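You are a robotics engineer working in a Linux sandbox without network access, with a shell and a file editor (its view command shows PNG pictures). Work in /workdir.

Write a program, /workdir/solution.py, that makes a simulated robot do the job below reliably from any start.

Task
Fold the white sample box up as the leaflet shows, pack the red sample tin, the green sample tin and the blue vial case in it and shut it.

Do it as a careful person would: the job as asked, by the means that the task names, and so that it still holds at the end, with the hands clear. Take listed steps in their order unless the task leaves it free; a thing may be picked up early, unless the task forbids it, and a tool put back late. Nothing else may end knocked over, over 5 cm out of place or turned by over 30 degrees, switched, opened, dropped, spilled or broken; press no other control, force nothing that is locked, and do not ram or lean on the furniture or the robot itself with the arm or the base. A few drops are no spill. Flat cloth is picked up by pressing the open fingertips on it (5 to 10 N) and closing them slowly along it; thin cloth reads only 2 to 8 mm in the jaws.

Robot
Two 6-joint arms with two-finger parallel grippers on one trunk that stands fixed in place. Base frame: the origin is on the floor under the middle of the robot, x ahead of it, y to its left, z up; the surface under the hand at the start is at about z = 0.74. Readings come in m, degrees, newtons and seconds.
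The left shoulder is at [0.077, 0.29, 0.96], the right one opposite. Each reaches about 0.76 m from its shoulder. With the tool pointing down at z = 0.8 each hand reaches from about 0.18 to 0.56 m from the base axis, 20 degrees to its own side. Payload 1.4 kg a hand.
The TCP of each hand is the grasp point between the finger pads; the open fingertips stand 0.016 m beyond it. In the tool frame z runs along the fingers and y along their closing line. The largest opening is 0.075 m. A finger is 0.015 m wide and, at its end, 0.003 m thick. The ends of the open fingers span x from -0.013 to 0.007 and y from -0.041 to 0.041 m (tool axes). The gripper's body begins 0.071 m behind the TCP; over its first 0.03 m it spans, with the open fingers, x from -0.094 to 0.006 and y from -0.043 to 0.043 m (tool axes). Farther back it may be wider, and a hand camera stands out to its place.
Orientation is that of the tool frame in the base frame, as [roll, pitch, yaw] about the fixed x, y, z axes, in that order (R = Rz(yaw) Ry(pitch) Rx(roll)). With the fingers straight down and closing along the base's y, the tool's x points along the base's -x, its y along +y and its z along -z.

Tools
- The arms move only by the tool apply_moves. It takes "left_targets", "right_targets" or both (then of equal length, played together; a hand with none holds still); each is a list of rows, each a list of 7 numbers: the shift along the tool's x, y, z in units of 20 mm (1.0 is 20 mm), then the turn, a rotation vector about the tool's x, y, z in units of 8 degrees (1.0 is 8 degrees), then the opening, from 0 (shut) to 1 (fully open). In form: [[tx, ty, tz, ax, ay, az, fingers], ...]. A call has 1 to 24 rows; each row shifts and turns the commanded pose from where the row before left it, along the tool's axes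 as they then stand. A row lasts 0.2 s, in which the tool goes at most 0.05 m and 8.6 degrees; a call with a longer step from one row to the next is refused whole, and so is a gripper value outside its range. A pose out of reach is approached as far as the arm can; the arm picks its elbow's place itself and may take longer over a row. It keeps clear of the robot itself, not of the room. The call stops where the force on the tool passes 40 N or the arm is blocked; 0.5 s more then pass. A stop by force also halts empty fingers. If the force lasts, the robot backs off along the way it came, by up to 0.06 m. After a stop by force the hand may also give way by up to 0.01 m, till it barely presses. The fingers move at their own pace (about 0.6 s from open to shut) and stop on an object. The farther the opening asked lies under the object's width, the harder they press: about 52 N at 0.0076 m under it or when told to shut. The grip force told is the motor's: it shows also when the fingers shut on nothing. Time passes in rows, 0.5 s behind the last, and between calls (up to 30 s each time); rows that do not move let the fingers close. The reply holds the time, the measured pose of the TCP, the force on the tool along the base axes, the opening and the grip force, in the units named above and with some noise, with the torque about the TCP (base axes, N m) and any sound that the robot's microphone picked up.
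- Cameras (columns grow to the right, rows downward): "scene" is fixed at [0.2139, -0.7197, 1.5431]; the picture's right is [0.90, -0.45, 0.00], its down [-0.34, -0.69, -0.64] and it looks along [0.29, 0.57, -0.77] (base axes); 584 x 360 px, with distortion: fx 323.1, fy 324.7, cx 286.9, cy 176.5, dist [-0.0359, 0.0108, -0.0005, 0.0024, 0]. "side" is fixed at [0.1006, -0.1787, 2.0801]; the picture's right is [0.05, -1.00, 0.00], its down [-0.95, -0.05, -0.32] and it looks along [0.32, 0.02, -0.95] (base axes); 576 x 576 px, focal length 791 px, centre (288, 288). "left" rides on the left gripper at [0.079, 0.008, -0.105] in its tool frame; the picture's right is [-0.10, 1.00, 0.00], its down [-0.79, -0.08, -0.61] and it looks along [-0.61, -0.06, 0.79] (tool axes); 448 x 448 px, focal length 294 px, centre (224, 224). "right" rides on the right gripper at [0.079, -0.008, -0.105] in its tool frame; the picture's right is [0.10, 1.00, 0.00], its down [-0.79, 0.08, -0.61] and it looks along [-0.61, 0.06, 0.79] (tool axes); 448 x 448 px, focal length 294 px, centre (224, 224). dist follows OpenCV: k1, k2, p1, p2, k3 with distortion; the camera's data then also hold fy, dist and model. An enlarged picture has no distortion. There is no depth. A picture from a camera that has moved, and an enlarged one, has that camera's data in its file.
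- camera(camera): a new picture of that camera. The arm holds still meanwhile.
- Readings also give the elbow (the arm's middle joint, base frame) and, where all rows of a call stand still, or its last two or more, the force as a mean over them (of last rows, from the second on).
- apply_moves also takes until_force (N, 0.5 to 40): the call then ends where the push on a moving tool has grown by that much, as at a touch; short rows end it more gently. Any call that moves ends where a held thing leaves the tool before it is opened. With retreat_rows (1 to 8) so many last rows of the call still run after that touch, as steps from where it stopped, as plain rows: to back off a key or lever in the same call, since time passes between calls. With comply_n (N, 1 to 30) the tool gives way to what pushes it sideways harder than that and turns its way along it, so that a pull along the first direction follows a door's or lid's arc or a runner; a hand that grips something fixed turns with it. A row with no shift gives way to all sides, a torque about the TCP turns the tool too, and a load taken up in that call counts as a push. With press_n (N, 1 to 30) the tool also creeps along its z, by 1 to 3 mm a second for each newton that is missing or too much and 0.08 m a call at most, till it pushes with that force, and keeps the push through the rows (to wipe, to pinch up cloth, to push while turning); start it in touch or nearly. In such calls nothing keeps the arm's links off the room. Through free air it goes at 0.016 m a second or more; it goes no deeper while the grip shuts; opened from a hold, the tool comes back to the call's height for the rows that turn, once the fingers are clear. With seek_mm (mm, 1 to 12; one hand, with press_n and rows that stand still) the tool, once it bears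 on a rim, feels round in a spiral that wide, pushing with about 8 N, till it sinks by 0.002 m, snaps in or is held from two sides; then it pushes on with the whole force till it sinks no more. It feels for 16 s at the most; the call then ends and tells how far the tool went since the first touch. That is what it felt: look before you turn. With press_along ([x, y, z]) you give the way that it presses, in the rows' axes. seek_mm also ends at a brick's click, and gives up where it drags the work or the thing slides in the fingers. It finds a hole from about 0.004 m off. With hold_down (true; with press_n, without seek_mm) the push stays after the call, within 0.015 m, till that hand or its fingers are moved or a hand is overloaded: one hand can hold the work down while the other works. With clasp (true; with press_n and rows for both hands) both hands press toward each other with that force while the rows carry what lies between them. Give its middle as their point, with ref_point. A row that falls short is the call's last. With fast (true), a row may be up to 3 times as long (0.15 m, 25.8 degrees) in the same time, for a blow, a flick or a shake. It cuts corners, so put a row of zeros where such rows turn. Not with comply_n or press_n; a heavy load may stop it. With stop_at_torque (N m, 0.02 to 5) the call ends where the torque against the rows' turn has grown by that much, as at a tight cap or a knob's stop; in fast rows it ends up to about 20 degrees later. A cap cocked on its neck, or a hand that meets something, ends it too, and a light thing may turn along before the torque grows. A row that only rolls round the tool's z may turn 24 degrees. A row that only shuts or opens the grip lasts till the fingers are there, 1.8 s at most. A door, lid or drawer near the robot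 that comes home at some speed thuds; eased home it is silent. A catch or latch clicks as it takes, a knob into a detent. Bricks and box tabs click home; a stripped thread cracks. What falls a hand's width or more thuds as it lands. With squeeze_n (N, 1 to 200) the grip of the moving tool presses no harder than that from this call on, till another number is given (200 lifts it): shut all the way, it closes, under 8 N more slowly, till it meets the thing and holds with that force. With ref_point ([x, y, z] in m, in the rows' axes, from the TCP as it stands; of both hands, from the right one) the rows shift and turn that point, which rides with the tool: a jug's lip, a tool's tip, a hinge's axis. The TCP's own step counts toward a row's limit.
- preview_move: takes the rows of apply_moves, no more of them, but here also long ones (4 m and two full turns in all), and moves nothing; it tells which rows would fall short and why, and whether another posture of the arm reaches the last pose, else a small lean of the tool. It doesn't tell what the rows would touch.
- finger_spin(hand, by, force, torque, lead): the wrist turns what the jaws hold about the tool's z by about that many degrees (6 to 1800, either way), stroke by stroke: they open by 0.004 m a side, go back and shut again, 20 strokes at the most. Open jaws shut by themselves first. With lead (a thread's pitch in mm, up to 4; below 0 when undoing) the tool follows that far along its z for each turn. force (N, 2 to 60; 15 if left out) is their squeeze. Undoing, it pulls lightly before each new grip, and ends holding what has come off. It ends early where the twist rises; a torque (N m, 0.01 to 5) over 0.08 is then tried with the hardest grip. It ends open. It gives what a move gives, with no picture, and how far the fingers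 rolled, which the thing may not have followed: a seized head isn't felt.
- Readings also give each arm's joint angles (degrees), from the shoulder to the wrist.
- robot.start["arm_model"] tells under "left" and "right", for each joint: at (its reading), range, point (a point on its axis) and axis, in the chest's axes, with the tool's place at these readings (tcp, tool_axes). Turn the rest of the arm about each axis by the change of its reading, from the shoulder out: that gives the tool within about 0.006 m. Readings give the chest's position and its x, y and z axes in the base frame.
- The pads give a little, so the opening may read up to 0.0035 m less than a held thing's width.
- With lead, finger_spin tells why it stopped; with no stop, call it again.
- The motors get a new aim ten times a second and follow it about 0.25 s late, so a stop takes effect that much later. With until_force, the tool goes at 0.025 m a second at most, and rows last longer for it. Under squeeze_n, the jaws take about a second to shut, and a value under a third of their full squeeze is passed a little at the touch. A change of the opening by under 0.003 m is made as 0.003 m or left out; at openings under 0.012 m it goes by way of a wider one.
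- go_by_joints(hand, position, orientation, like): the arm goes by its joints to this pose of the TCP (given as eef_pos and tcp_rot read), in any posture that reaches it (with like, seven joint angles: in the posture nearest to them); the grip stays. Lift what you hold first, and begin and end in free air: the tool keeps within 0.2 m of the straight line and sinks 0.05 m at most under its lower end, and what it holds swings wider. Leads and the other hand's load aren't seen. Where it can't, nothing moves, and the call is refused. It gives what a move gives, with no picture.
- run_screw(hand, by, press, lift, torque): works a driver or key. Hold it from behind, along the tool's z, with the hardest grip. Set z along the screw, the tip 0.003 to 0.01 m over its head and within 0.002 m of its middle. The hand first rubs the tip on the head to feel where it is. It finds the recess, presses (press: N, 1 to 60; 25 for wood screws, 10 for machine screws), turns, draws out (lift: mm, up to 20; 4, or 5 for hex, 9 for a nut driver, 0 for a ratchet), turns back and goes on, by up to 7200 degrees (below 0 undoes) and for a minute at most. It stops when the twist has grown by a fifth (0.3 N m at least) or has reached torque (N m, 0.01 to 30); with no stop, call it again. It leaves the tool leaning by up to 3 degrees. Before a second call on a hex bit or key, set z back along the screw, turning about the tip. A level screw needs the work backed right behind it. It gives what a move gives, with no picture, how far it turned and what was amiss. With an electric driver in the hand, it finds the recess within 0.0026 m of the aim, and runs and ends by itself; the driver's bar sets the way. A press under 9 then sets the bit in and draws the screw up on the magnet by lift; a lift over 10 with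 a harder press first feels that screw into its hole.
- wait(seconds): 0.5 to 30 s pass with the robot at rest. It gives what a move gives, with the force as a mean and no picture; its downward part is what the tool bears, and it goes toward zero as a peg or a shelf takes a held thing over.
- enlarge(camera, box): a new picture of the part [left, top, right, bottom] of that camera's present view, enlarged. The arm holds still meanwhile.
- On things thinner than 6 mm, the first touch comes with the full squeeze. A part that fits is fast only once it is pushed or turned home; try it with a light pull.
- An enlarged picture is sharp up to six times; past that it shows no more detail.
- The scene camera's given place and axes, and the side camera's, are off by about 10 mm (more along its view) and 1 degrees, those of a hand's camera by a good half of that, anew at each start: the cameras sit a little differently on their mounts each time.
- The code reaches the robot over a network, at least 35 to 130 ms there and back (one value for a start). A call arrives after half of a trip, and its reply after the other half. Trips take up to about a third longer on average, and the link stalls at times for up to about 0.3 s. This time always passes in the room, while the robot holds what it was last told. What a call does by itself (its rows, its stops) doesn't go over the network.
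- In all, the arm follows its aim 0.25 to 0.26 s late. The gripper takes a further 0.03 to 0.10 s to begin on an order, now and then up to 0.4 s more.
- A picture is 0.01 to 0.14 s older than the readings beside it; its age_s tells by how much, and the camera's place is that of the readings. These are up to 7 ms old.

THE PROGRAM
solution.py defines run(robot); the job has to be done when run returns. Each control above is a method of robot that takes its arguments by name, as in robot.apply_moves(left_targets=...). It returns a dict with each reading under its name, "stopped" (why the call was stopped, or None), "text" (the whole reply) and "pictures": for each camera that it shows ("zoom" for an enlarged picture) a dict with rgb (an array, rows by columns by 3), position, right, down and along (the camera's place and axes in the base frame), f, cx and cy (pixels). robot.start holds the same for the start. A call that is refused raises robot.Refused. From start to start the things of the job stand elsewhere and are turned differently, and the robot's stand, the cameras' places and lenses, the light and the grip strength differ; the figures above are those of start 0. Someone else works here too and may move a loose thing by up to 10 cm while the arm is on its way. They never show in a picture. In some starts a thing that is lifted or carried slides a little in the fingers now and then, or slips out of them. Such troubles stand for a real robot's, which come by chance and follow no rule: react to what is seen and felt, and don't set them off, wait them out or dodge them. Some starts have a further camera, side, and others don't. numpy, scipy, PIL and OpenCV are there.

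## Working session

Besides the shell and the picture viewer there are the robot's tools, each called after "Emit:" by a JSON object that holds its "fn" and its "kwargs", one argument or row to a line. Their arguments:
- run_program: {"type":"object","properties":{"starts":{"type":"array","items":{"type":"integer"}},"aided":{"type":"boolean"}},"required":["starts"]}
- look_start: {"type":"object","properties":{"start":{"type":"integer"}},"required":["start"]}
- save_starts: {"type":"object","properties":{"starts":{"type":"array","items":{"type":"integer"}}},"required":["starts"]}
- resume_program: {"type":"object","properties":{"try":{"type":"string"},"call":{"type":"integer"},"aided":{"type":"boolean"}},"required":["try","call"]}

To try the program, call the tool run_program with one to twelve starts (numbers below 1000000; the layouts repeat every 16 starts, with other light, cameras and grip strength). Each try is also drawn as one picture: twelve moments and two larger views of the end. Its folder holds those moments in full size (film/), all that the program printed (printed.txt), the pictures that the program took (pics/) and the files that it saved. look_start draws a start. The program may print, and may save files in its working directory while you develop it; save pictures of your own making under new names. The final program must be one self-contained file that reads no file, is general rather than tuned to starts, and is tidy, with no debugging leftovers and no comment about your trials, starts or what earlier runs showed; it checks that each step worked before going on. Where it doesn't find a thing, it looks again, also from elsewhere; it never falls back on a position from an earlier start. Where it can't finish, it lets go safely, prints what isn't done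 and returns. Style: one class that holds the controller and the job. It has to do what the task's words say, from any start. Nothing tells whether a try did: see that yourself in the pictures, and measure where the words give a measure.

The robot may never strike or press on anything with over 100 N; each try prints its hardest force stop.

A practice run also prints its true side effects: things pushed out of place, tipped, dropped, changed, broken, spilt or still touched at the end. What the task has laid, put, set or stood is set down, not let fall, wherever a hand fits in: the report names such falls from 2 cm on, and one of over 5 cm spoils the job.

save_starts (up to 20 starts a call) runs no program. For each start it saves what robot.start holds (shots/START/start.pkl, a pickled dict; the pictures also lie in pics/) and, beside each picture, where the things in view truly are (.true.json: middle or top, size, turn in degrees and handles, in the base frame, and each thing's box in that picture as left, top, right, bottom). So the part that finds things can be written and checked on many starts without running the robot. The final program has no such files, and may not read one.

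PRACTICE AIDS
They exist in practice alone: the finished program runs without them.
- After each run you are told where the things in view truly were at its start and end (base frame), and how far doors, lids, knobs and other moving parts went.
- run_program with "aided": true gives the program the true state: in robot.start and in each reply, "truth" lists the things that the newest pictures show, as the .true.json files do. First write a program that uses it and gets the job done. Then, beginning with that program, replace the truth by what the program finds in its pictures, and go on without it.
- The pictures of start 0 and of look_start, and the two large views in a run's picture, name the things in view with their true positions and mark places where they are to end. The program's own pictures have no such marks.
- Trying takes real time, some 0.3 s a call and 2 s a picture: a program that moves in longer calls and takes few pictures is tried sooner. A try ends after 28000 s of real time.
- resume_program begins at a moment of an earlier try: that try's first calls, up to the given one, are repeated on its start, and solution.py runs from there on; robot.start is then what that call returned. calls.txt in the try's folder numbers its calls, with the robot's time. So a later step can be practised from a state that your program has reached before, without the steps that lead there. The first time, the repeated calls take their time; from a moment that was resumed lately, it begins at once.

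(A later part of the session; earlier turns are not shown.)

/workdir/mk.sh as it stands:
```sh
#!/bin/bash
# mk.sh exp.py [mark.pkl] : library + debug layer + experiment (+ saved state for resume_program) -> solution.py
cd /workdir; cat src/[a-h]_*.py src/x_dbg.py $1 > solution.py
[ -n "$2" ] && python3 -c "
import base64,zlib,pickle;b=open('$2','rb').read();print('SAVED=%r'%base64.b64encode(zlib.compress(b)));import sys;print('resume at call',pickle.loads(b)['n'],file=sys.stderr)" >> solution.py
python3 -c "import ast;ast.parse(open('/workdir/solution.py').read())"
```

```bash
cd /workdir && cat src/d_fold.py
```

```text
    # ------------------------------------------------------------ holding and moving the blank

    def hold(self, hand, spot, turn, force=17):
        """Has a hand's shut fingers press the card down at spot, unless they do so already."""
        if self.arms[hand].holds != spot:
            self.park(OTHER[hand])
            self.lift_off(hand)
            self.approach(hand, vec(*spot, 65), turn, 0)
            self.move({hand: [vec(*spot, 25), *landing(vec(*spot, CARD + 1), push(z=-force))]}, step=15)
            self.arms[hand].holds = spot

    def lift_off(self, hand):
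        """Takes a hand's load off and raises it above the box's walls."""
        place, other = self.aim(hand)[0], self.aim(RIGHT)[0]
        self.arms[hand].holds = None
        if place[2] < 65:
            paths = {hand: [(None, None, None, push()), vec(*place[:2], 72)]}
            if hand == LEFT and other[2] > 65 and norm((other - place)[:2]) < 150:    # the right forearm lies over the left wrist
                paths[RIGHT] = [other + (0, -50, 0)]
            self.move(paths, step=35, rest=1)

    def park(self, hand):
        """Takes a hand out of the other's way."""
        place, turn = self.to_box(PARKED[hand], DOWN)
        self.lift_off(hand)
        if norm(self.aim(hand)[0] - place) > 25:
            self.move({hand: [(self.aim(hand)[0] + 30 * UP, None, None, push()), (place, turn, FULL_OPENING)]}, step=40, swing=8.3)

    def slide(self, goal):
        """Slides the box toward goal (x, y in the base frame) under the right hand's open fingertips, which slip a little."""
        self.berth, traction = goal, .7
        for stroke in range(5):
            if norm(goal - self.mean[:2]) < 11:
                return True
            self.park(LEFT)
            turn, shift = tool(-self.mean[3]), vec(*(goal - self.mean[:2]), 0) @ self.box_frame()[1]
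            for spot in (vec(0, -20, CARD), vec(-30, -30, CARD), vec(-50, -35, CARD), vec(0, -180, CARD)):
                if self.leeway(RIGHT, (spot, turn), (spot + shift / traction, turn)) > 4:
                    break
            if stroke == 0:
                self.approach(RIGHT, spot + 65 * UP, turn, FULL_OPENING)
            start, shift = self.mean[:2].copy(), vec(*(goal - self.mean[:2]), 0) @ self.box_frame()[1]
            along = shift / norm(shift)
            self.move({RIGHT: [spot + 65 * UP, spot + 25 * UP, *landing(spot, push(z=-14))]}, step=18)
            landed = self.tip(RIGHT)[0]
            self.move({RIGHT: [(None, None, None, push(*(6 * along[:2]), -14)), spot + shift / traction + 4 * along]}, step=14, rest=1)
            moved = self.tip(RIGHT)[0] - landed
            self.trace(RIGHT, 'slid')
            self.move({RIGHT: [(landed * UP + (landed + moved) * (1 - UP), None, None, push(z=-8))]})
            self.lift_off(RIGHT)
            self.mean[:2] += traction * (self.box_frame()[1] @ moved)[:2]
            self.loosen_box(4 + .15 * norm(shift), 2 + .03 * norm(shift))
            if not self.look(RIGHT, wide=True).good:
                break
            traction = np.clip(norm(self.mean[:2] - start) / max(norm(moved), 1), .55, 1)
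        return norm(goal - self.mean[:2]) < 11

    def moor(self, berth):
        """Slides the box to a berth unless it lies near enough to that to be worked on."""
        self.berth, away = berth, self.mean[:2] - berth
        return (-13 < away[0] < 13 and abs(away[1]) < 28) or self.slide(berth)

    def carry(self, side, goal):
        """Takes the box by a raised side wall and slides it to goal (x, y, yaw in the base frame)."""
        self.berth, start = goal[:2], self.mean[[0, 1, 3]]
        if norm(goal[:2] - start[:2]) < 10 and abs(goal[2] - start[2]) < 4:
            return True
        self.park(LEFT)
        out, place, turn = rz(CREASES[side][1])[:, 0], vec(*CREASES[side][0], 22), tool(90) @ ry(-12)
        self.approach(RIGHT, place + 6 * out + 50 * UP, turn, 60, {side: 4})
        self.move({RIGHT: [place + 6 * out, (place + 2 * out, None, 25), (place, None, 0)]}, step=12, rest=4, squeeze_n=45)
        self.trace(RIGHT, 'gripped')
        if self.width(RIGHT) > .8:
            start = self.mean[[0, 1, 3]]
            poses = np.linspace(start, goal, int(max(norm(goal[:2] - start[:2]) / 15, abs(goal[2] - start[2]) / 3)) + 2)[1:]
            self.loosen_box(5, 2)
            self.move({RIGHT: [self.to_box(vec(x, y, self.mean[2]) + rz(yaw) @ (place + 2 * UP), rz(yaw) @ turn)
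                               for x, y, yaw in poses]}, rest=2)
            self.mean[[0, 1, 3]] = goal
        self.move({RIGHT: [(place + 3 * out, None, 20), (place + 8 * out, None, 50), (), place + 8 * out + 60 * UP]},
                  rest=1, squeeze_n=200)
        self.gauge(RIGHT, side, (70,))
        return norm(goal[:2] - self.mean[:2]) < 16 and abs(goal[2] - self.mean[3]) < 6

    # ------------------------------------------------------------ folding

    def pinch(self, name):
        """Lifts a flat panel's edge well off the table with one hand.

        One pad is closed against the panel's edge while the other fingertip, pressed on the card, slides
        just over the crease. The hand then rolls about the crease and takes the panel along.
        """
        if self.folds[name] > 13:
            return True
        hand = LEFT if name == 'inner' else RIGHT
        spot, outward, length, slant = CREASES[name]
        out, hinge = rz(outward)[:, 0], vec(*spot, CARD)
        tug = 4 * (outward != 0)    # at the far panels the arm has no force to spare for a tug

        def station(inset, lean, width, opening=None, force=21, share=1., inward=0):
            along = out * cos(lean) + UP * sin(lean)
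            return (hinge - inset * out + along * width / 2, tool((outward + 90) % 180, lean, outward) @ ry(-skew),
                    opening or width, push(*(-force * UP - inward * along), at=-along * width / 2 * share))

        if outward == 0 and self.posture(hand, hinge + 22 * out, tool(90))[0][2] < STRETCHED:
            self.slide(self.mean[:2] + (-10, -25))
        # A lean along the crease can spare the wrist, but it weakens the bite.
        for roll, skew in [(54, 0), (50, 0), *sorted(product(range(34, 48, 2), (0, 8, 16, 24)), key=lambda way: way[1] - 1.1 * way[0])]:
            if self.leeway(hand, station(10, -3, length + 15), station(-3, roll, length - 5)) > 2.5:
                break
        for k, (tilt, inset) in enumerate(np.roll(BITES, -(self.round // 2), 0) + (slant, 0)):
            span = length - 2 + inset
            self.moor(self.berth)
            self.park(OTHER[hand])
            down = station(10, tilt, length + 15, force=15, share=.2)
            self.approach(hand, down[0] + 55 * UP, down[1], FULL_OPENING, {name: 3},
                          self.guesses(name, (20, 40) if self.round else ()), 55 if k else 85)
            if self.folds[name] > 18:
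                return True
            self.move({hand: [(down[0] + 25 * UP, *down[1:3]), *landing(down[0], down[3])]}, step=15)
            self.move({hand: [station(min(10, width - length + 2), tilt, width, force=15, share=.2)
                              for width in np.linspace(length + 15, span, 6)[1:]]}, rest=1)
            self.move({hand: [station(inset, tilt, span, span + 4, share=.7)]}, rest=1)
            self.move({hand: [station(inset, tilt, span, span - 8, share=.7, inward=tug)]}, rest=4, squeeze_n=12)
            self.trace(hand, f'bite {name} {roll} {skew} {tilt}')
            lean = 0
            if self.width(hand) > length - 7.5 and self.grip(hand) > 4:
                lean = roll
                self.move({hand: [station(inset, part, span, span - 8, inward=tug) for part in np.linspace(tilt, roll, 25)[1:]]})
                self.call('wait', seconds=1.5)
                self.trace(hand, 'roll')
            held = lean and self.grip(hand) > 3.5
            self.move({hand: [station(inset, lean, span + 6, span + 11, 12)]}, rest=1, squeeze_n=200)
            free = station(inset, lean, span + 6, span + 11, 0)
            self.move({hand: [free, free[0] + 16 * UP, (down[0] + 60 * UP, down[1], FULL_OPENING)]}, step=30, swing=8, rest=1)
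            self.loosen_box(4, 1)
            self.folds[name] = set_angle(roll) - 2 if held else min(lean, 10)
            if self.gauge(hand, name, (0, 20, 40)) > (13 if held else 18):
                return True
        return False

    def sweep(self, name):
        """Pushes a lifted panel far over with a fingertip of the right hand, sets the crease and eases it back."""
        way, (outward, length) = SWEEPS[name], CREASES[name][1:3]
        if self.folds[name] >= way.least:
            return True
        if not self.pinch(name):
            return False
        self.moor(self.berth)
        self.hold(LEFT, *way.holder)
        out, hinge = rz(outward)[:, 0], vec(*way.spot, CARD / 2)

        def station(fold, share=1):
            along, normal = out * cos(fold) + UP * sin(fold), out * sin(fold) - UP * cos(fold)
            force = np.interp(fold, (60, 90, 163), (2.5, 4.5, 7.5)) + way.extra * np.clip((fold - 135) / 20, 0, 1.3)
            force *= share * np.clip((fold - angle) / max(10, angle - 20), 0, 1)
            turn = rot(np.cross(UP, out) * np.interp(fold, (90, 135), (0, way.lean))) @ way.turn
            if fold < 90:
                depth = min(np.interp(fold, (65, 90), (15, 10)), max(length * sin(fold) * .47, 6))
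                place, normal = hinge + length * along + CARD / 2 * normal - depth * UP + way.offset * out, out
            else:
                place = hinge + (length - 10) * along + (CARD / 2 + way.offset * sin(fold)) * normal
            finger = turn[:, 1] * way.opening / 2
            return place - finger, turn, way.opening, push(*(-force * normal), at=finger)

        angle = self.folds[name]
        self.approach(RIGHT, station(angle)[0] + 22 * out + 55 * UP, way.turn, way.opening, {name: 4},
                      self.guesses(name, range(0, 100, 20) if self.round else ()))
        angle = self.folds[name]
        if angle < 9:
            return False
        start, peak = station(angle)[0], way.peak + 4 * (angle > way.least - 12)
        self.move({RIGHT: [start + 22 * out + 20 * UP, start + 18 * out + 11 * UP, start + 15 * out + 7 * UP]}, step=12, rest=1)
        self.trace(RIGHT, 'high')
        self.move({RIGHT: [start + 12 * out + 4 * UP, start + 8 * out + 2 * UP, start + 4 * out + UP]}, step=12, rest=1, mend=.6)
        self.trace(RIGHT, 'low')
        legs = np.r_[angle, np.linspace(angle + 10, peak, int((peak - angle) / 22) + 2)]
        for first, last in zip(legs, legs[1:]):
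            self.move({RIGHT: [station(fold) for fold in np.linspace(first, last, 4)[1:]]}, step=8, mend=.6)
            self.trace(RIGHT, f'leg {last:.0f}')
            if norm(self.lag(RIGHT)) > 22:
                peak = max(first, angle)
                break
        else:
            self.move({RIGHT: [()]}, rest=19, mend=.6)
            self.trace(RIGHT, 'peak')
        back = max(set_angle(peak) - 20, 10)
        above = station(back)[0] + 8 * out + 50 * UP     # the panel doesn't show edge on, so open jaws then go inward
        self.move({RIGHT: [*(station(fold, 0) for fold in np.linspace(peak, back, 7)), above, above - way.opening * out]},
                  step=15, rest=1)
        self.loosen_box(3, 1.5)
        self.folds[name] = max(set_angle(peak) + 3, angle)
        ears = [ear for ear in NAMES if PANELS[ear][0] == name]
        self.folds.update({ear: min(self.folds[ear], -30) for ear in ears if self.folds[ear] < 20 and peak > 145})
        return self.gauge(RIGHT, name, range(0, 101, 20), **dict.fromkeys(ears, 8)) >= way.least

    def fold_ear(self, which, end):
        """Takes an ear by its faces and turns it in about its crease, while the side wall stays upright."""
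        side, ear = which + ' side', f'{which} {end} ear'
        across, along = 1 if which == 'far' else -1, 1 if end == 'front' else -1
        hand, peak, least = (LEFT, 154, 83) if end == 'front' else (RIGHT, 160, 88)
        if self.folds[ear] >= least:
            return True
        peak += 5 * (self.folds[ear] > least - 12)
        self.hold(OTHER[hand], *(((0, -150), tool(0, 20, 70), 20) if hand == LEFT else ON_BASE))

        def spot(fold, radius=38):
            return vec(across * (86.5 - radius * sin(fold)), along * (78.2 + radius * cos(fold)), 31)

        def station(fold, opening):
            return spot(fold), tool(across * along * (fold - 90)) @ ry(-14 * (across > 0) * fold / peak), opening

        def beside():
            """Where the open jaws come down round the ear."""
            if self.folds[ear] > first:
                return spot(self.folds[ear])
            inward = spot(first + 1) - spot(first - 1)
            return spot(self.folds[ear], 40) + 8 * inward / norm(inward)

        first = next((fold for fold in (0, 8, 16) if self.leeway(hand, station(fold, 0)) > 4), 24)
        self.approach(hand, beside() + 50 * UP, station(max(first, self.folds[ear]), 0)[1], 54, {side: 3, ear: 8},
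                      self.guesses(ear, range(-30, 100, 20) if self.round else ()))
        around, first = beside(), max(first, self.folds[ear])
        self.move({hand: [(around + 25 * UP, station(first, 0)[1]), around + 8 * UP, around]}, step=12, rest=1)
        self.move({hand: [((around + spot(first)) / 2, None, 30), station(first, 12)]}, step=8, rest=1)
        self.clench(hand, 0, 22)
        self.trace(hand, 'ear held')
        held = self.width(hand) > 1.8
        if held:
            self.move({hand: [station(fold, 0) for fold in np.linspace(first, peak, 18)[1:]]}, swing=8)
            self.call('wait', seconds=4)
            self.trace(hand, 'ear peak')
            held = self.width(hand) > 1.8
            self.move({hand: [station(fold, 0) for fold in np.linspace(peak, set_angle(peak) + 3, 8)[1:]]}, swing=8)
            self.folds[ear] = set_angle(peak)
        place = self.aim(hand)[0]   # the ear is looked at from beside it, since it doesn't show edge on
        self.move({hand: [(None, None, 25), (), place + 32 * UP, (place + (0, 45 * along, 55), None, 50)]}, rest=1, squeeze_n=200)
        self.loosen_box(2, 1)
        return self.gauge(hand, ear, (72,) if held else range(-30, 100, 20), **{side: 2}) >= least

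    def roll_front(self):
        """Raises the front wall, rolls its inner wall over the ears and presses the tabs home."""
        self.hold(RIGHT, (-40, -10), tool(0, 30, 80))
        if self.folds['front'] > 0:     # the wall has been rolled before, and has sprung back or stuck
            self.approach(LEFT, vec(ROLL_X, 165, 105), ROLL_TURN, 0, dict.fromkeys(WALL, 4), [dict(zip(WALL, folds)) for folds in (
                (51, 24, 72), (53, 6, 72), (53, 6, 50), (53, 6, 32), (28, 4, 24), (4, 2, 18), (88, 52, 122), (88, 15, 105))], 105)
        else:
            self.approach(LEFT, vec(ROLL_X, 198, 70), ROLL_TURN, 0, {'inner': 4})
        front, top, inner = (self.folds[name] for name in WALL)
        self.folds['front'] = max(front, 1)
        if top + inner < 55:
            self.tumble_wall(max(front, 0), inner)
        else:
            self.embrace_wall(front)
        return self.press_tabs()

    def tumble_wall(self, raised, lifted):
        """Pushes on the lifted inner wall, which raises the front wall first and then goes over and down."""
        def station(front, top, inner, depth, opening, force):
            """One fingertip on the inner wall's outer face, the other that opening (or, below 0, that gap) before the wall."""
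            frame, total = panel_frames({'front': front, 'top': top, 'inner': inner})['inner'], front + top + inner
            if total < 90:
                place, along = frame[0] @ vec(ROLL_X, 185, 0) + frame[1] + vec(0, 3.5, -depth), vec(0, -1, 0)
            else:
                place, along = frame[0] @ vec(ROLL_X, 183.9 - depth, 0) + frame[1], vec(0, -sin(total), cos(total))
                place = place + vec(0, np.interp(total, (150, 210), (3, 0)), 0)
            opening = opening if opening > 0 else 83.1 - opening - place[1]
            return place + (0, opening / 2, 0), ROLL_TURN, opening, push(*(force * along))

        parts, grip = np.linspace(raised / 97, 1, 17), np.clip(46.4 * sin(lifted) / 2, 6, 10)
        path = [station(97 * part, 13 * min(1, 3 * part), np.interp(part, parts[[0, -1]], (lifted, 58)),
                        np.interp(part, (.2, .5), (grip, 10)), np.interp(part, (.15, .75), (.1, 58)), 3) for part in parts]
        start = path[0][0]
        self.move({LEFT: [(start + (0, 20, 16), None, path[0][2]), start + (0, 16, 8), start + (0, 11, 3), start + (0, 5, 1)]},
                  step=12, rest=1, squeeze_n=200)
        self.trace(LEFT, 'low')
        self.move({LEFT: path}, step=10)
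        self.trace(LEFT, 'over')
        self.move({LEFT: [station(front, 13, inner, 9, -gap, force) for front, inner, gap, force in (
            (96, 70, 14, 4), (96, 80, 12, 4), (96, 90, 10, 5), (94, 100, 8, 6), (94, 110, 6, 7), (94, 120, 4, 7))]}, step=8, rest=1)
        self.trace(LEFT, 'down')

    def embrace_wall(self, raised):
        """One fingertip holds the front wall upright while the other brings the already bent inner wall down."""
        def station(front, tilt, opening, force, press=0):
            along, inward, span = rx(front)[:, 1], rx(front)[:, 2], vec(0, -cos(tilt), sin(tilt))
            return (vec(ROLL_X, 81.6, CARD / 2) + 28 * along - CARD / 2 * inward + opening / 2 * span, rx(-tilt) @ ROLL_TURN, opening,
                    push(*(force * inward), at=-opening / 2 * span) + push(z=-press, at=opening / 2 * span))

        start = station(raised, 42, FULL_OPENING, 0)
        self.move({LEFT: [(start[0] + rx(raised) @ (0, away, -gap), *start[1:3]) for away, gap in ((60, 12), (25, 12), (6, 8), (0, 3))]},
                  step=15, rest=1, squeeze_n=200)
        self.trace(LEFT, 'low')
        self.move({LEFT: [station(front, 42, FULL_OPENING, 4) for front in np.linspace(raised, 92, 6)]}, step=10)
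        self.move({LEFT: [station(92, 42, 60, 4), station(92, 36, 54, 4)]}, rest=1)
        self.trace(LEFT, 'over')
        self.move({LEFT: [station(92, tilt, opening, 3, press) for tilt, opening, press in (
            (30, 50, 1), (24, 47, 2), (18, 44, 3), (12, 41, 4), (6, 38, 5), (0, 34, 6))]}, step=8, rest=1)
        self.trace(LEFT, 'down')

    def press_tabs(self):
        """Squeezes the rolled wall, which stands between the left hand's fingers, and presses it down till its tabs click."""
        self.move({LEFT: [(vec(ROLL_X, 73, 24), ROLL_TURN, 22, push(z=-5))]}, rest=1)
        heard = self.move({LEFT: [(vec(ROLL_X, 78, 24), ROLL_TURN, 0, push(z=-3))]}, rest=4)
        self.trace(LEFT, 'squeezed')
        doubled = self.width(LEFT) < 14
        heard += self.move({LEFT: [(None, None, max(13, self.width(LEFT)))]}, rest=3)
        # The gripper's body now lies over the middle of the ridge and presses it down.
        for height, force in ((20, 6), (16, 12), (14, 18), (12, 24), (12, 24), (11, 26), (10, 27)) if doubled else ():
            heard += self.move({LEFT: [(vec(ROLL_X, 76, height), ROLL_TURN, 13, push(z=-force, at=(110, 0, 35)))]}, step=6, rest=2)
            if force > 20:
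                heard += self.move({LEFT: [(None, None, 0)]}, rest=4) + self.move({LEFT: [(None, None, 13)]}, rest=3)
            self.trace(LEFT, 'pressed')
            if heard.count('click') >= 2:
                break
        self.move({LEFT: [(None, None, self.width(LEFT) + 18, push())]}, rest=2)
        self.move({LEFT: [self.aim(LEFT)[0] + 60 * UP]})
        self.loosen_box(3, 1.5)
        if heard.count('click') < 2:
            return False
        self.folds.update(dict.fromkeys((*WALL, 'far side', 'near side', 'far front ear', 'near front ear'), 89.5))
        return True
```

```bash
cd /workdir && cat src/g_job.py
```

```text
    # ------------------------------------------------------------ the job

    def fixed_views(self):
        return [make_view(self.call('camera', camera=name)['pictures'][name])
                for name in ('side', 'scene') if name in self.cameras]

    def survey(self):
        """Finds the flat blank and the table's edge, and calibrates both hands on the blank."""
        views = self.fixed_views()
        finds = [(view, *find_blank(view)) for view in views]
        finds = [(view, pose) for view, score, pose in finds if score > .5]
        if not finds:
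            self.park(RIGHT)
            self.park(LEFT)
            return False
        self.mean[[0, 1, 3]] = finds[0][1]
        self.cov[:4], self.cov[:, :4] = 0, 0
        self.cov[:4, :4] = np.diag(vec(*[12 if len(finds) > 1 else 25] * 2, 2, 1.5) ** 2)
        margin = max(find_table_edge(*found) for found in finds) if len(finds) == 1 else find_table_edge(*finds[0])
        self.park(LEFT)
        for hand, shoulder, spot, lean in ((RIGHT, SHOULDER * (1, -1), (-20, -40, 90), 0), (LEFT, SHOULDER, (-30, 130, 120), 25)):
            place, turn = self.to_base(spot + vec(0, -10, 5) * self.round, tool(-15 * self.round, lean, -70))
            place[:2] = shoulder + (place[:2] - shoulder) * min(1, 450 / norm(place[:2] - shoulder))
            self.travel(hand, *self.to_box(place, turn), FULL_OPENING, rest=3)
            if not self.look(hand, wide=True).good:
                return False
            if hand == RIGHT:
                self.park(RIGHT)
        self.edge = min(self.mean[0] - margin, 320)
        return True

    def plan_route(self):
        """Which side wall is raised first and where that is done, where the second is, and where the rest is folded."""
        x, y, yaw = self.mean[[0, 1, 3]]
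        self.edge = min(self.edge, *(item.place[0] - 30 for item in self.items.values()))
        farther = max(self.edge - 296, 0)   # the near creases have to be on the table while they are pressed
        route = Record(first='far side', second='near side', straight=vec(404 + farther, -100 - .6 * farther, 0),
                       bench=vec(max(390, self.edge + 88), -8, 0))
        route.nearer, reachable = vec(404, route.straight[1]), 402
        if yaw > 3 and x > 395:
            route.first, route.second = route.second, route.first
            reachable = max(318 + .6 * yaw, self.edge + 26) - (rz(yaw) @ vec(*CREASES['near side'][0], 0))[0]
        x = min(x, reachable)
        if y < -142:    # on its way to the left the blank has to pass in front of the leaflet
            x, y = min(x, FREE_DEPTH - (SAMPLES[:, 1:3] @ rz(yaw)[0, :2]).max()), -130
        route.drawn, route.stage = vec(x, self.mean[1], yaw), vec(x, y, yaw)
        route.poses = np.vstack([np.linspace(*ends, 6)[1:] for ends in zip(
            (self.mean[[0, 1, 3]], route.drawn, route.stage, route.straight), (route.drawn, route.stage, route.straight, route.bench))])
        return route

    def recover(self):
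        """After a mishap: puts back what is held, raises both hands and takes their true poses as the commanded ones."""
        for hand in (RIGHT, LEFT):
            opening = None if hand == LEFT and self.held else min(self.width(hand) + 15, FULL_OPENING)
            with suppress(Mishap):
                self.move({hand: [(None, None, opening, push()), (), ()]}, **({} if opening is None else {'squeeze_n': 200}))
            with suppress(Mishap):
                self.move({hand: [self.aim(hand)[0] + np.clip(95 - self.tip(hand)[0][2], 10, 80) * UP]})
            self.arms[hand].holds = None
            self.take_over(hand)
        self.loosen_box(8, 3)
        self.stopped = False
        if self.held:
            place, turn = self.taken_from
            with suppress(Mishap):
                self.travel(LEFT, place + 60 * UP, turn, 0)
                self.set_down(place, turn)
            self.held = None
            self.recover()

    def part_arms(self):
        """Parks both hands, whichever can get away first."""
        for hand in (RIGHT, LEFT, RIGHT):
            try:
                self.park(hand)
            except Mishap:
                self.recover()

    def relocate(self):
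        """Seeks the box from afar once it has been missed."""
        with suppress(Mishap):
            if max(self.folds.values()) < 10:
                self.survey()
            else:
                self.park(RIGHT)
                self.loosen_box(20, 8)
                self.view_lid([{'back': 75, 'lid': 52}, {'back': 56, 'lid': 35}] if self.folds['back'] > 30 else [])
        if self.stopped:
            self.recover()

    def attempt(self, what, step, *arguments, tries=6):
        """Does a step, and does it again till its own check shows that it has worked."""
        trouble = 'its check failed'
        for self.round in range(tries):
            self.trace(None, what)
            try:
                done = step(*arguments)
            except Mishap as mishap:
                done, trouble, self.stopped = False, mishap, True
                self.trace(None, f'MISHAP {mishap}')
                if "robot's body" in str(mishap):
                    self.berth = self.mean[:2] + (18, 0)
            if self.stopped:
                self.recover()
                if 'other arm' in str(trouble):
                    self.part_arms()
            if done:
                return
            if self.lost and self.edge:
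                self.relocate()
        raise Unfinished(f'could not {what}: {trouble}')

    def steps(self):
        """The job's steps in their order: what each is, its method and its arguments."""
        yield 'find the blank', self.survey
        yield 'find the items', self.seek, list(ITEMS)
        route = self.plan_route()
        for name in sorted(ITEMS, key=lambda name: norm(self.items[name].place[:2] - SHOULDER)):
            yield f'move the {name} out of the way', self.clear_away, name, route.poses
        yield 'draw the blank near', self.slide, route.drawn[:2]
        yield 'slide the blank to the left', self.slide, route.stage[:2]
        yield f'raise the {route.first}', self.sweep, route.first
        yield 'set the box straight', self.carry, route.first, route.straight
        for name in ('near side', 'near wing'):
            yield f'break the crease of the {name}', self.pinch, name
        yield 'draw the box within reach', self.moor, route.nearer
        for name in ('far side', 'far wing', 'flap'):
            yield f'break the crease of the {name}', self.pinch, name
        for name in (route.second, route.first):
            yield f'raise the {name}', self.sweep, name
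        yield 'bring the box toward the left hand', self.carry, 'near side', route.bench
        yield 'break the crease of the inner wall', self.pinch, 'inner'
        for end in ('back', 'front'):
            for which in ('far', 'near'):
                yield f'fold in the {which} {end} ear', self.fold_ear, which, end
        yield 'roll the front wall over the ears', self.roll_front
        for name in ('near wing', 'far wing', 'flap'):
            yield f'fold the {name}', self.sweep, name
        yield 'raise the lid', self.raise_lid
        for name in ITEMS:
            yield f'pack the {name}', self.pack, name
        yield 'shut the lid', self.shut_lid

    def work(self):
        try:
            for hand in self.arms:
                self.take_over(hand)
            for what, step, *arguments in self.steps():
                self.attempt(what, step, *arguments)
            print('The box is folded, packed and shut.')
        except (Unfinished, self.robot.Refused) as trouble:
            print(f'Not done: {trouble}; the steps after that were left out.')
        with suppress(Mishap, self.robot.Refused):
            self.recover()
            self.park(RIGHT)
```

```bash
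cd /workdir && sed -i 's/def attempt(self, what, step, \*arguments, tries=6)/def attempt(self, what, step, *arguments, tries=8)/' src/g_job.py && ./mk.sh exp/all.py && cat exp/all.py && cat src/x_dbg.py | head -100
```

```text
def run(robot):
    Dbg.make(robot).go()


np.set_printoptions(precision=1, suppress=True, linewidth=200)
TRUE_NAMES = {'right side': 'near side', 'left side': 'far side', 'right back ear': 'near back ear', 'left back ear': 'far back ear',
  'right front ear': 'near front ear', 'left front ear': 'far front ear', 'front wall': 'front', 'wall top': 'top', 'inner wall': 'inner',
  'back wall': 'back', 'lid': 'lid', 'right lid wing': 'near wing', 'left lid wing': 'far wing', 'lid flap': 'flap'}
def log(*a):
    with open('dbg.txt', 'a') as f: print(*a, file=f)
def short(n): return ''.join(w[0] for w in n.split()) if ' ' in n else n
class Dbg(BoxJob):
    n = 0; truth = None
    def call(s, control, **k):
        r = BoxJob.call(s, control, **k); s.n += 1; s.truth = r.get('truth', s.truth)
        if 'left_eef_pos' in r:
            for l in r['text'].split('\n'):
                if l.strip() and not l.startswith(('time_s', 'left_', 'right_', 'chest', 'left joints', 'right joints', 'stops so far')): log('   MSG', s.n, l[:200])
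            if control == 'apply_moves':
                with open('joints.txt', 'a') as f:
                    for h, a in s.arms.items():
                        if h+'_targets' in k: print(s.n, int(h == RIGHT), *np.round(np.r_[a.q, s.read_joints(h)-a.q, a.drag, a.strain, a.trim], 3), file=f)
        return r
    def mark(s, tag):
        import pickle
        d = {k: v for k, v in s.__dict__.items() if k not in ('robot', 'state', 'v0')}
        d['pics0'] = {c: {k: (np.zeros(np.shape(v), np.uint8) if k == 'rgb' else v) for k, v in p.items()} for c, p in getattr(s, 'pics0', None).items()}
        d['state0'] = {k: v for k, v in s.state.items() if k != 'pictures'}
        pickle.dump(d, open(f'mark_{tag}.pkl', 'wb')); log(f'MARK {tag} call {s.n} t={s.state["time_s"]:.0f}')
    @classmethod
    def make(c, robot):
        if 'SAVED' not in globals():
            s = c(robot); s.pics0 = robot.start['pictures']; return s
        import pickle, base64, zlib
        s = c.__new__(c); s.__dict__.update(pickle.loads(zlib.decompress(base64.b64decode(SAVED)))); s.robot = robot; s.state = robot.start
        for a in s.arms.values(): a.trim = getattr(a, 'trim', np.zeros(6))
        s.round = 0; s.stopped = s.lost = False
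        if not hasattr(s, 'berth'): s.berth = s.mean[:2].copy()
        if 'left_eef_pos' not in s.state: s.call('wait', seconds=.5)
        return s
    def tfolds(s):
        return {TRUE_NAMES.get(t['name'][17:], t['name'][17:]): t['now'] for t in s.truth or [] if 'now' in t and t['name'].startswith('white sample box')}
    def tbox(s):
        for t in s.truth or []:
            if t['name'] == 'white sample box': return vec(t['centre'][0]*1000, t['centre'][1]*1000, t['centre'][2]*1000-1.5, (t['yaw'] % 360)-180, t['tilt'])
    def from_truth(s):
        s.truth = s.truth or s.robot.start['truth']; b = s.tbox(); s.mean[[0, 1, 3]] = b[[0, 1, 3]]; s.folds.update(s.tfolds())
        s.cov[:4, :] = 0; s.cov[:, :4] = 0; s.cov[:4, :4] = np.diag(vec(1, 1, .5, .5)**2)
    def ang(s):
        b = s.tbox(); o = ' '.join(f'{short(k)}={v:.0f}' for k, v in sorted(s.tfolds().items()) if abs(v) > .7 and (abs(v-89.6) > 1.5 or k in ('lid', 'back', 'flap')))
        return o + ('' if b is None else f' | d {b[:4]-s.mean[:4]} t{b[4]:.0f}'.replace('  ', ' '))
    def say(s, h, tag=''):
        p, R = s.tip(h); a = s.aim(h)
        log(s.n, tag, h[0], p, 'e', p-a[0], 'r', rotvec(R@a[1].T), 'F', vec(*s.state[h+'_wrist_force'])@s.box_frame()[1], 'w', round(s.state[h+'_width']*1000, 1), 'g', round(s.state[h+'_grip_force']), s.ang())
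    def look(s, h, loose=None, guesses=({},), wide=False):
        import pickle
        pickle.dump((h, loose, guesses, {k: v for k, v in s.__dict__.items() if k in ('mean', 'cov', 'folds', 'arms')}, {k: v for k, v in s.state.items() if k != 'pictures'}), open(f'look{s.n+1:03d}.pkl', 'wb'))
        p0, R0 = s.tip(h); f = BoxJob.look(s, h, loose, guesses, wide)
        if f is None: log(s.n, 'look', h, 'no eye'); return f
        p, R = s.tip(h)
        log(s.n, 'look', h[0], 'ok' if f.good else 'BAD', len(f.fitting), '-', len(f.missing), 'dp', p-p0, 'dr', rotvec(R@R0.T), ' '.join(f'{short(k)}={s.folds[k]:.0f}{support(f, k)}' for k in loose or {}))
        im = cv2.resize(np.ascontiguousarray(f.view.rgb[..., ::-1]), None, fx=2, fy=2, interpolation=cv2.INTER_CUBIC)
        for pts, col, r in ((f.found.expected, (0, 0, 255), 6), (f.found.pixels, (0, 255, 0), 4)):
            for u in pts: cv2.circle(im, tuple(int(round(a)) for a in ((u+.5)*2-.5)*4), r, col, -1, cv2.LINE_AA, 2)
        cv2.imwrite(f'fit{s.n:03d}.jpg', im)
        return f
    def zoom(s, cam, p=(0, 0, 20), size=330):
        v = make_view(s.pics0[cam]) if not hasattr(s, 'v0') or cam not in s.v0 else s.v0[cam]
        s.v0 = {**getattr(s, 'v0', {}), cam: v}
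        c = (s.to_base(vec(*p), np.eye(3))[0]-v.eye)@v.turn; uv = project(v, c); r = size/2*v.focal[0]/c[2]; uv = np.clip(uv, r, v.size-r)
        return s.call('enlarge', camera=cam, box=[int(uv[0]-r), int(uv[1]-r), int(uv[0]+r), int(uv[1]+r)])
    def titem(s, n):
        for t in s.truth or []:
            if t['name'] == n: return vec(t['centre'][0]*1000, t['centre'][1]*1000, t['centre'][2]*1000-750.5, t['yaw'], t['tilt'])
    def trace(s, h, tag):
        if h is None:
            log('==', s.n, f't={s.state["time_s"]:.0f}', tag, s.ang())
            if tag.startswith('MISHAP'): print(' ', s.n, s.last, tag[:150])
            elif tag == getattr(s, 'last', None): print(' ', s.n, 'again:', tag)
            else: s.last = tag
        elif isinstance(tag, dict):
            log(s.n, 'items', *(f'{n[0]} {f.place} y{f.yaw%180:.0f} m{f.misfit:.1f} T{s.titem(n)};' for n, f in tag.items() if f))
        else: s.say(h, tag)
    def go(s, until=None):
        try:
            if not hasattr(s, 'todo'):
                for h in s.arms: s.take_over(h)
                g = s.steps()
                for _ in range(2):
                    what, step, *a = next(g); s.attempt(what, step, *a)
                s.todo = [(k+2, what, step.__name__, a) for k, (what, step, *a) in enumerate(g)]
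                log('edge', s.edge, 'route', s.plan_route())
            while s.todo and s.todo[0][0] != until:
                k, what, step, a = s.todo[0]; s.mark(k); s.last = None
                s.attempt(what, getattr(s, step), *a); s.todo.pop(0)
            s.mark(until or 'end')
            print('DONE', f't={s.state["time_s"]:.0f}', s.ang())
        except (Unfinished, s.robot.Refused) as trouble:
            print('FAILED', s.n, getattr(s, 'todo', [[0]])[0][0], trouble, s.ang())
        if until is None:
            with suppress(Mishap, s.robot.Refused): s.recover(); s.park(RIGHT)
```

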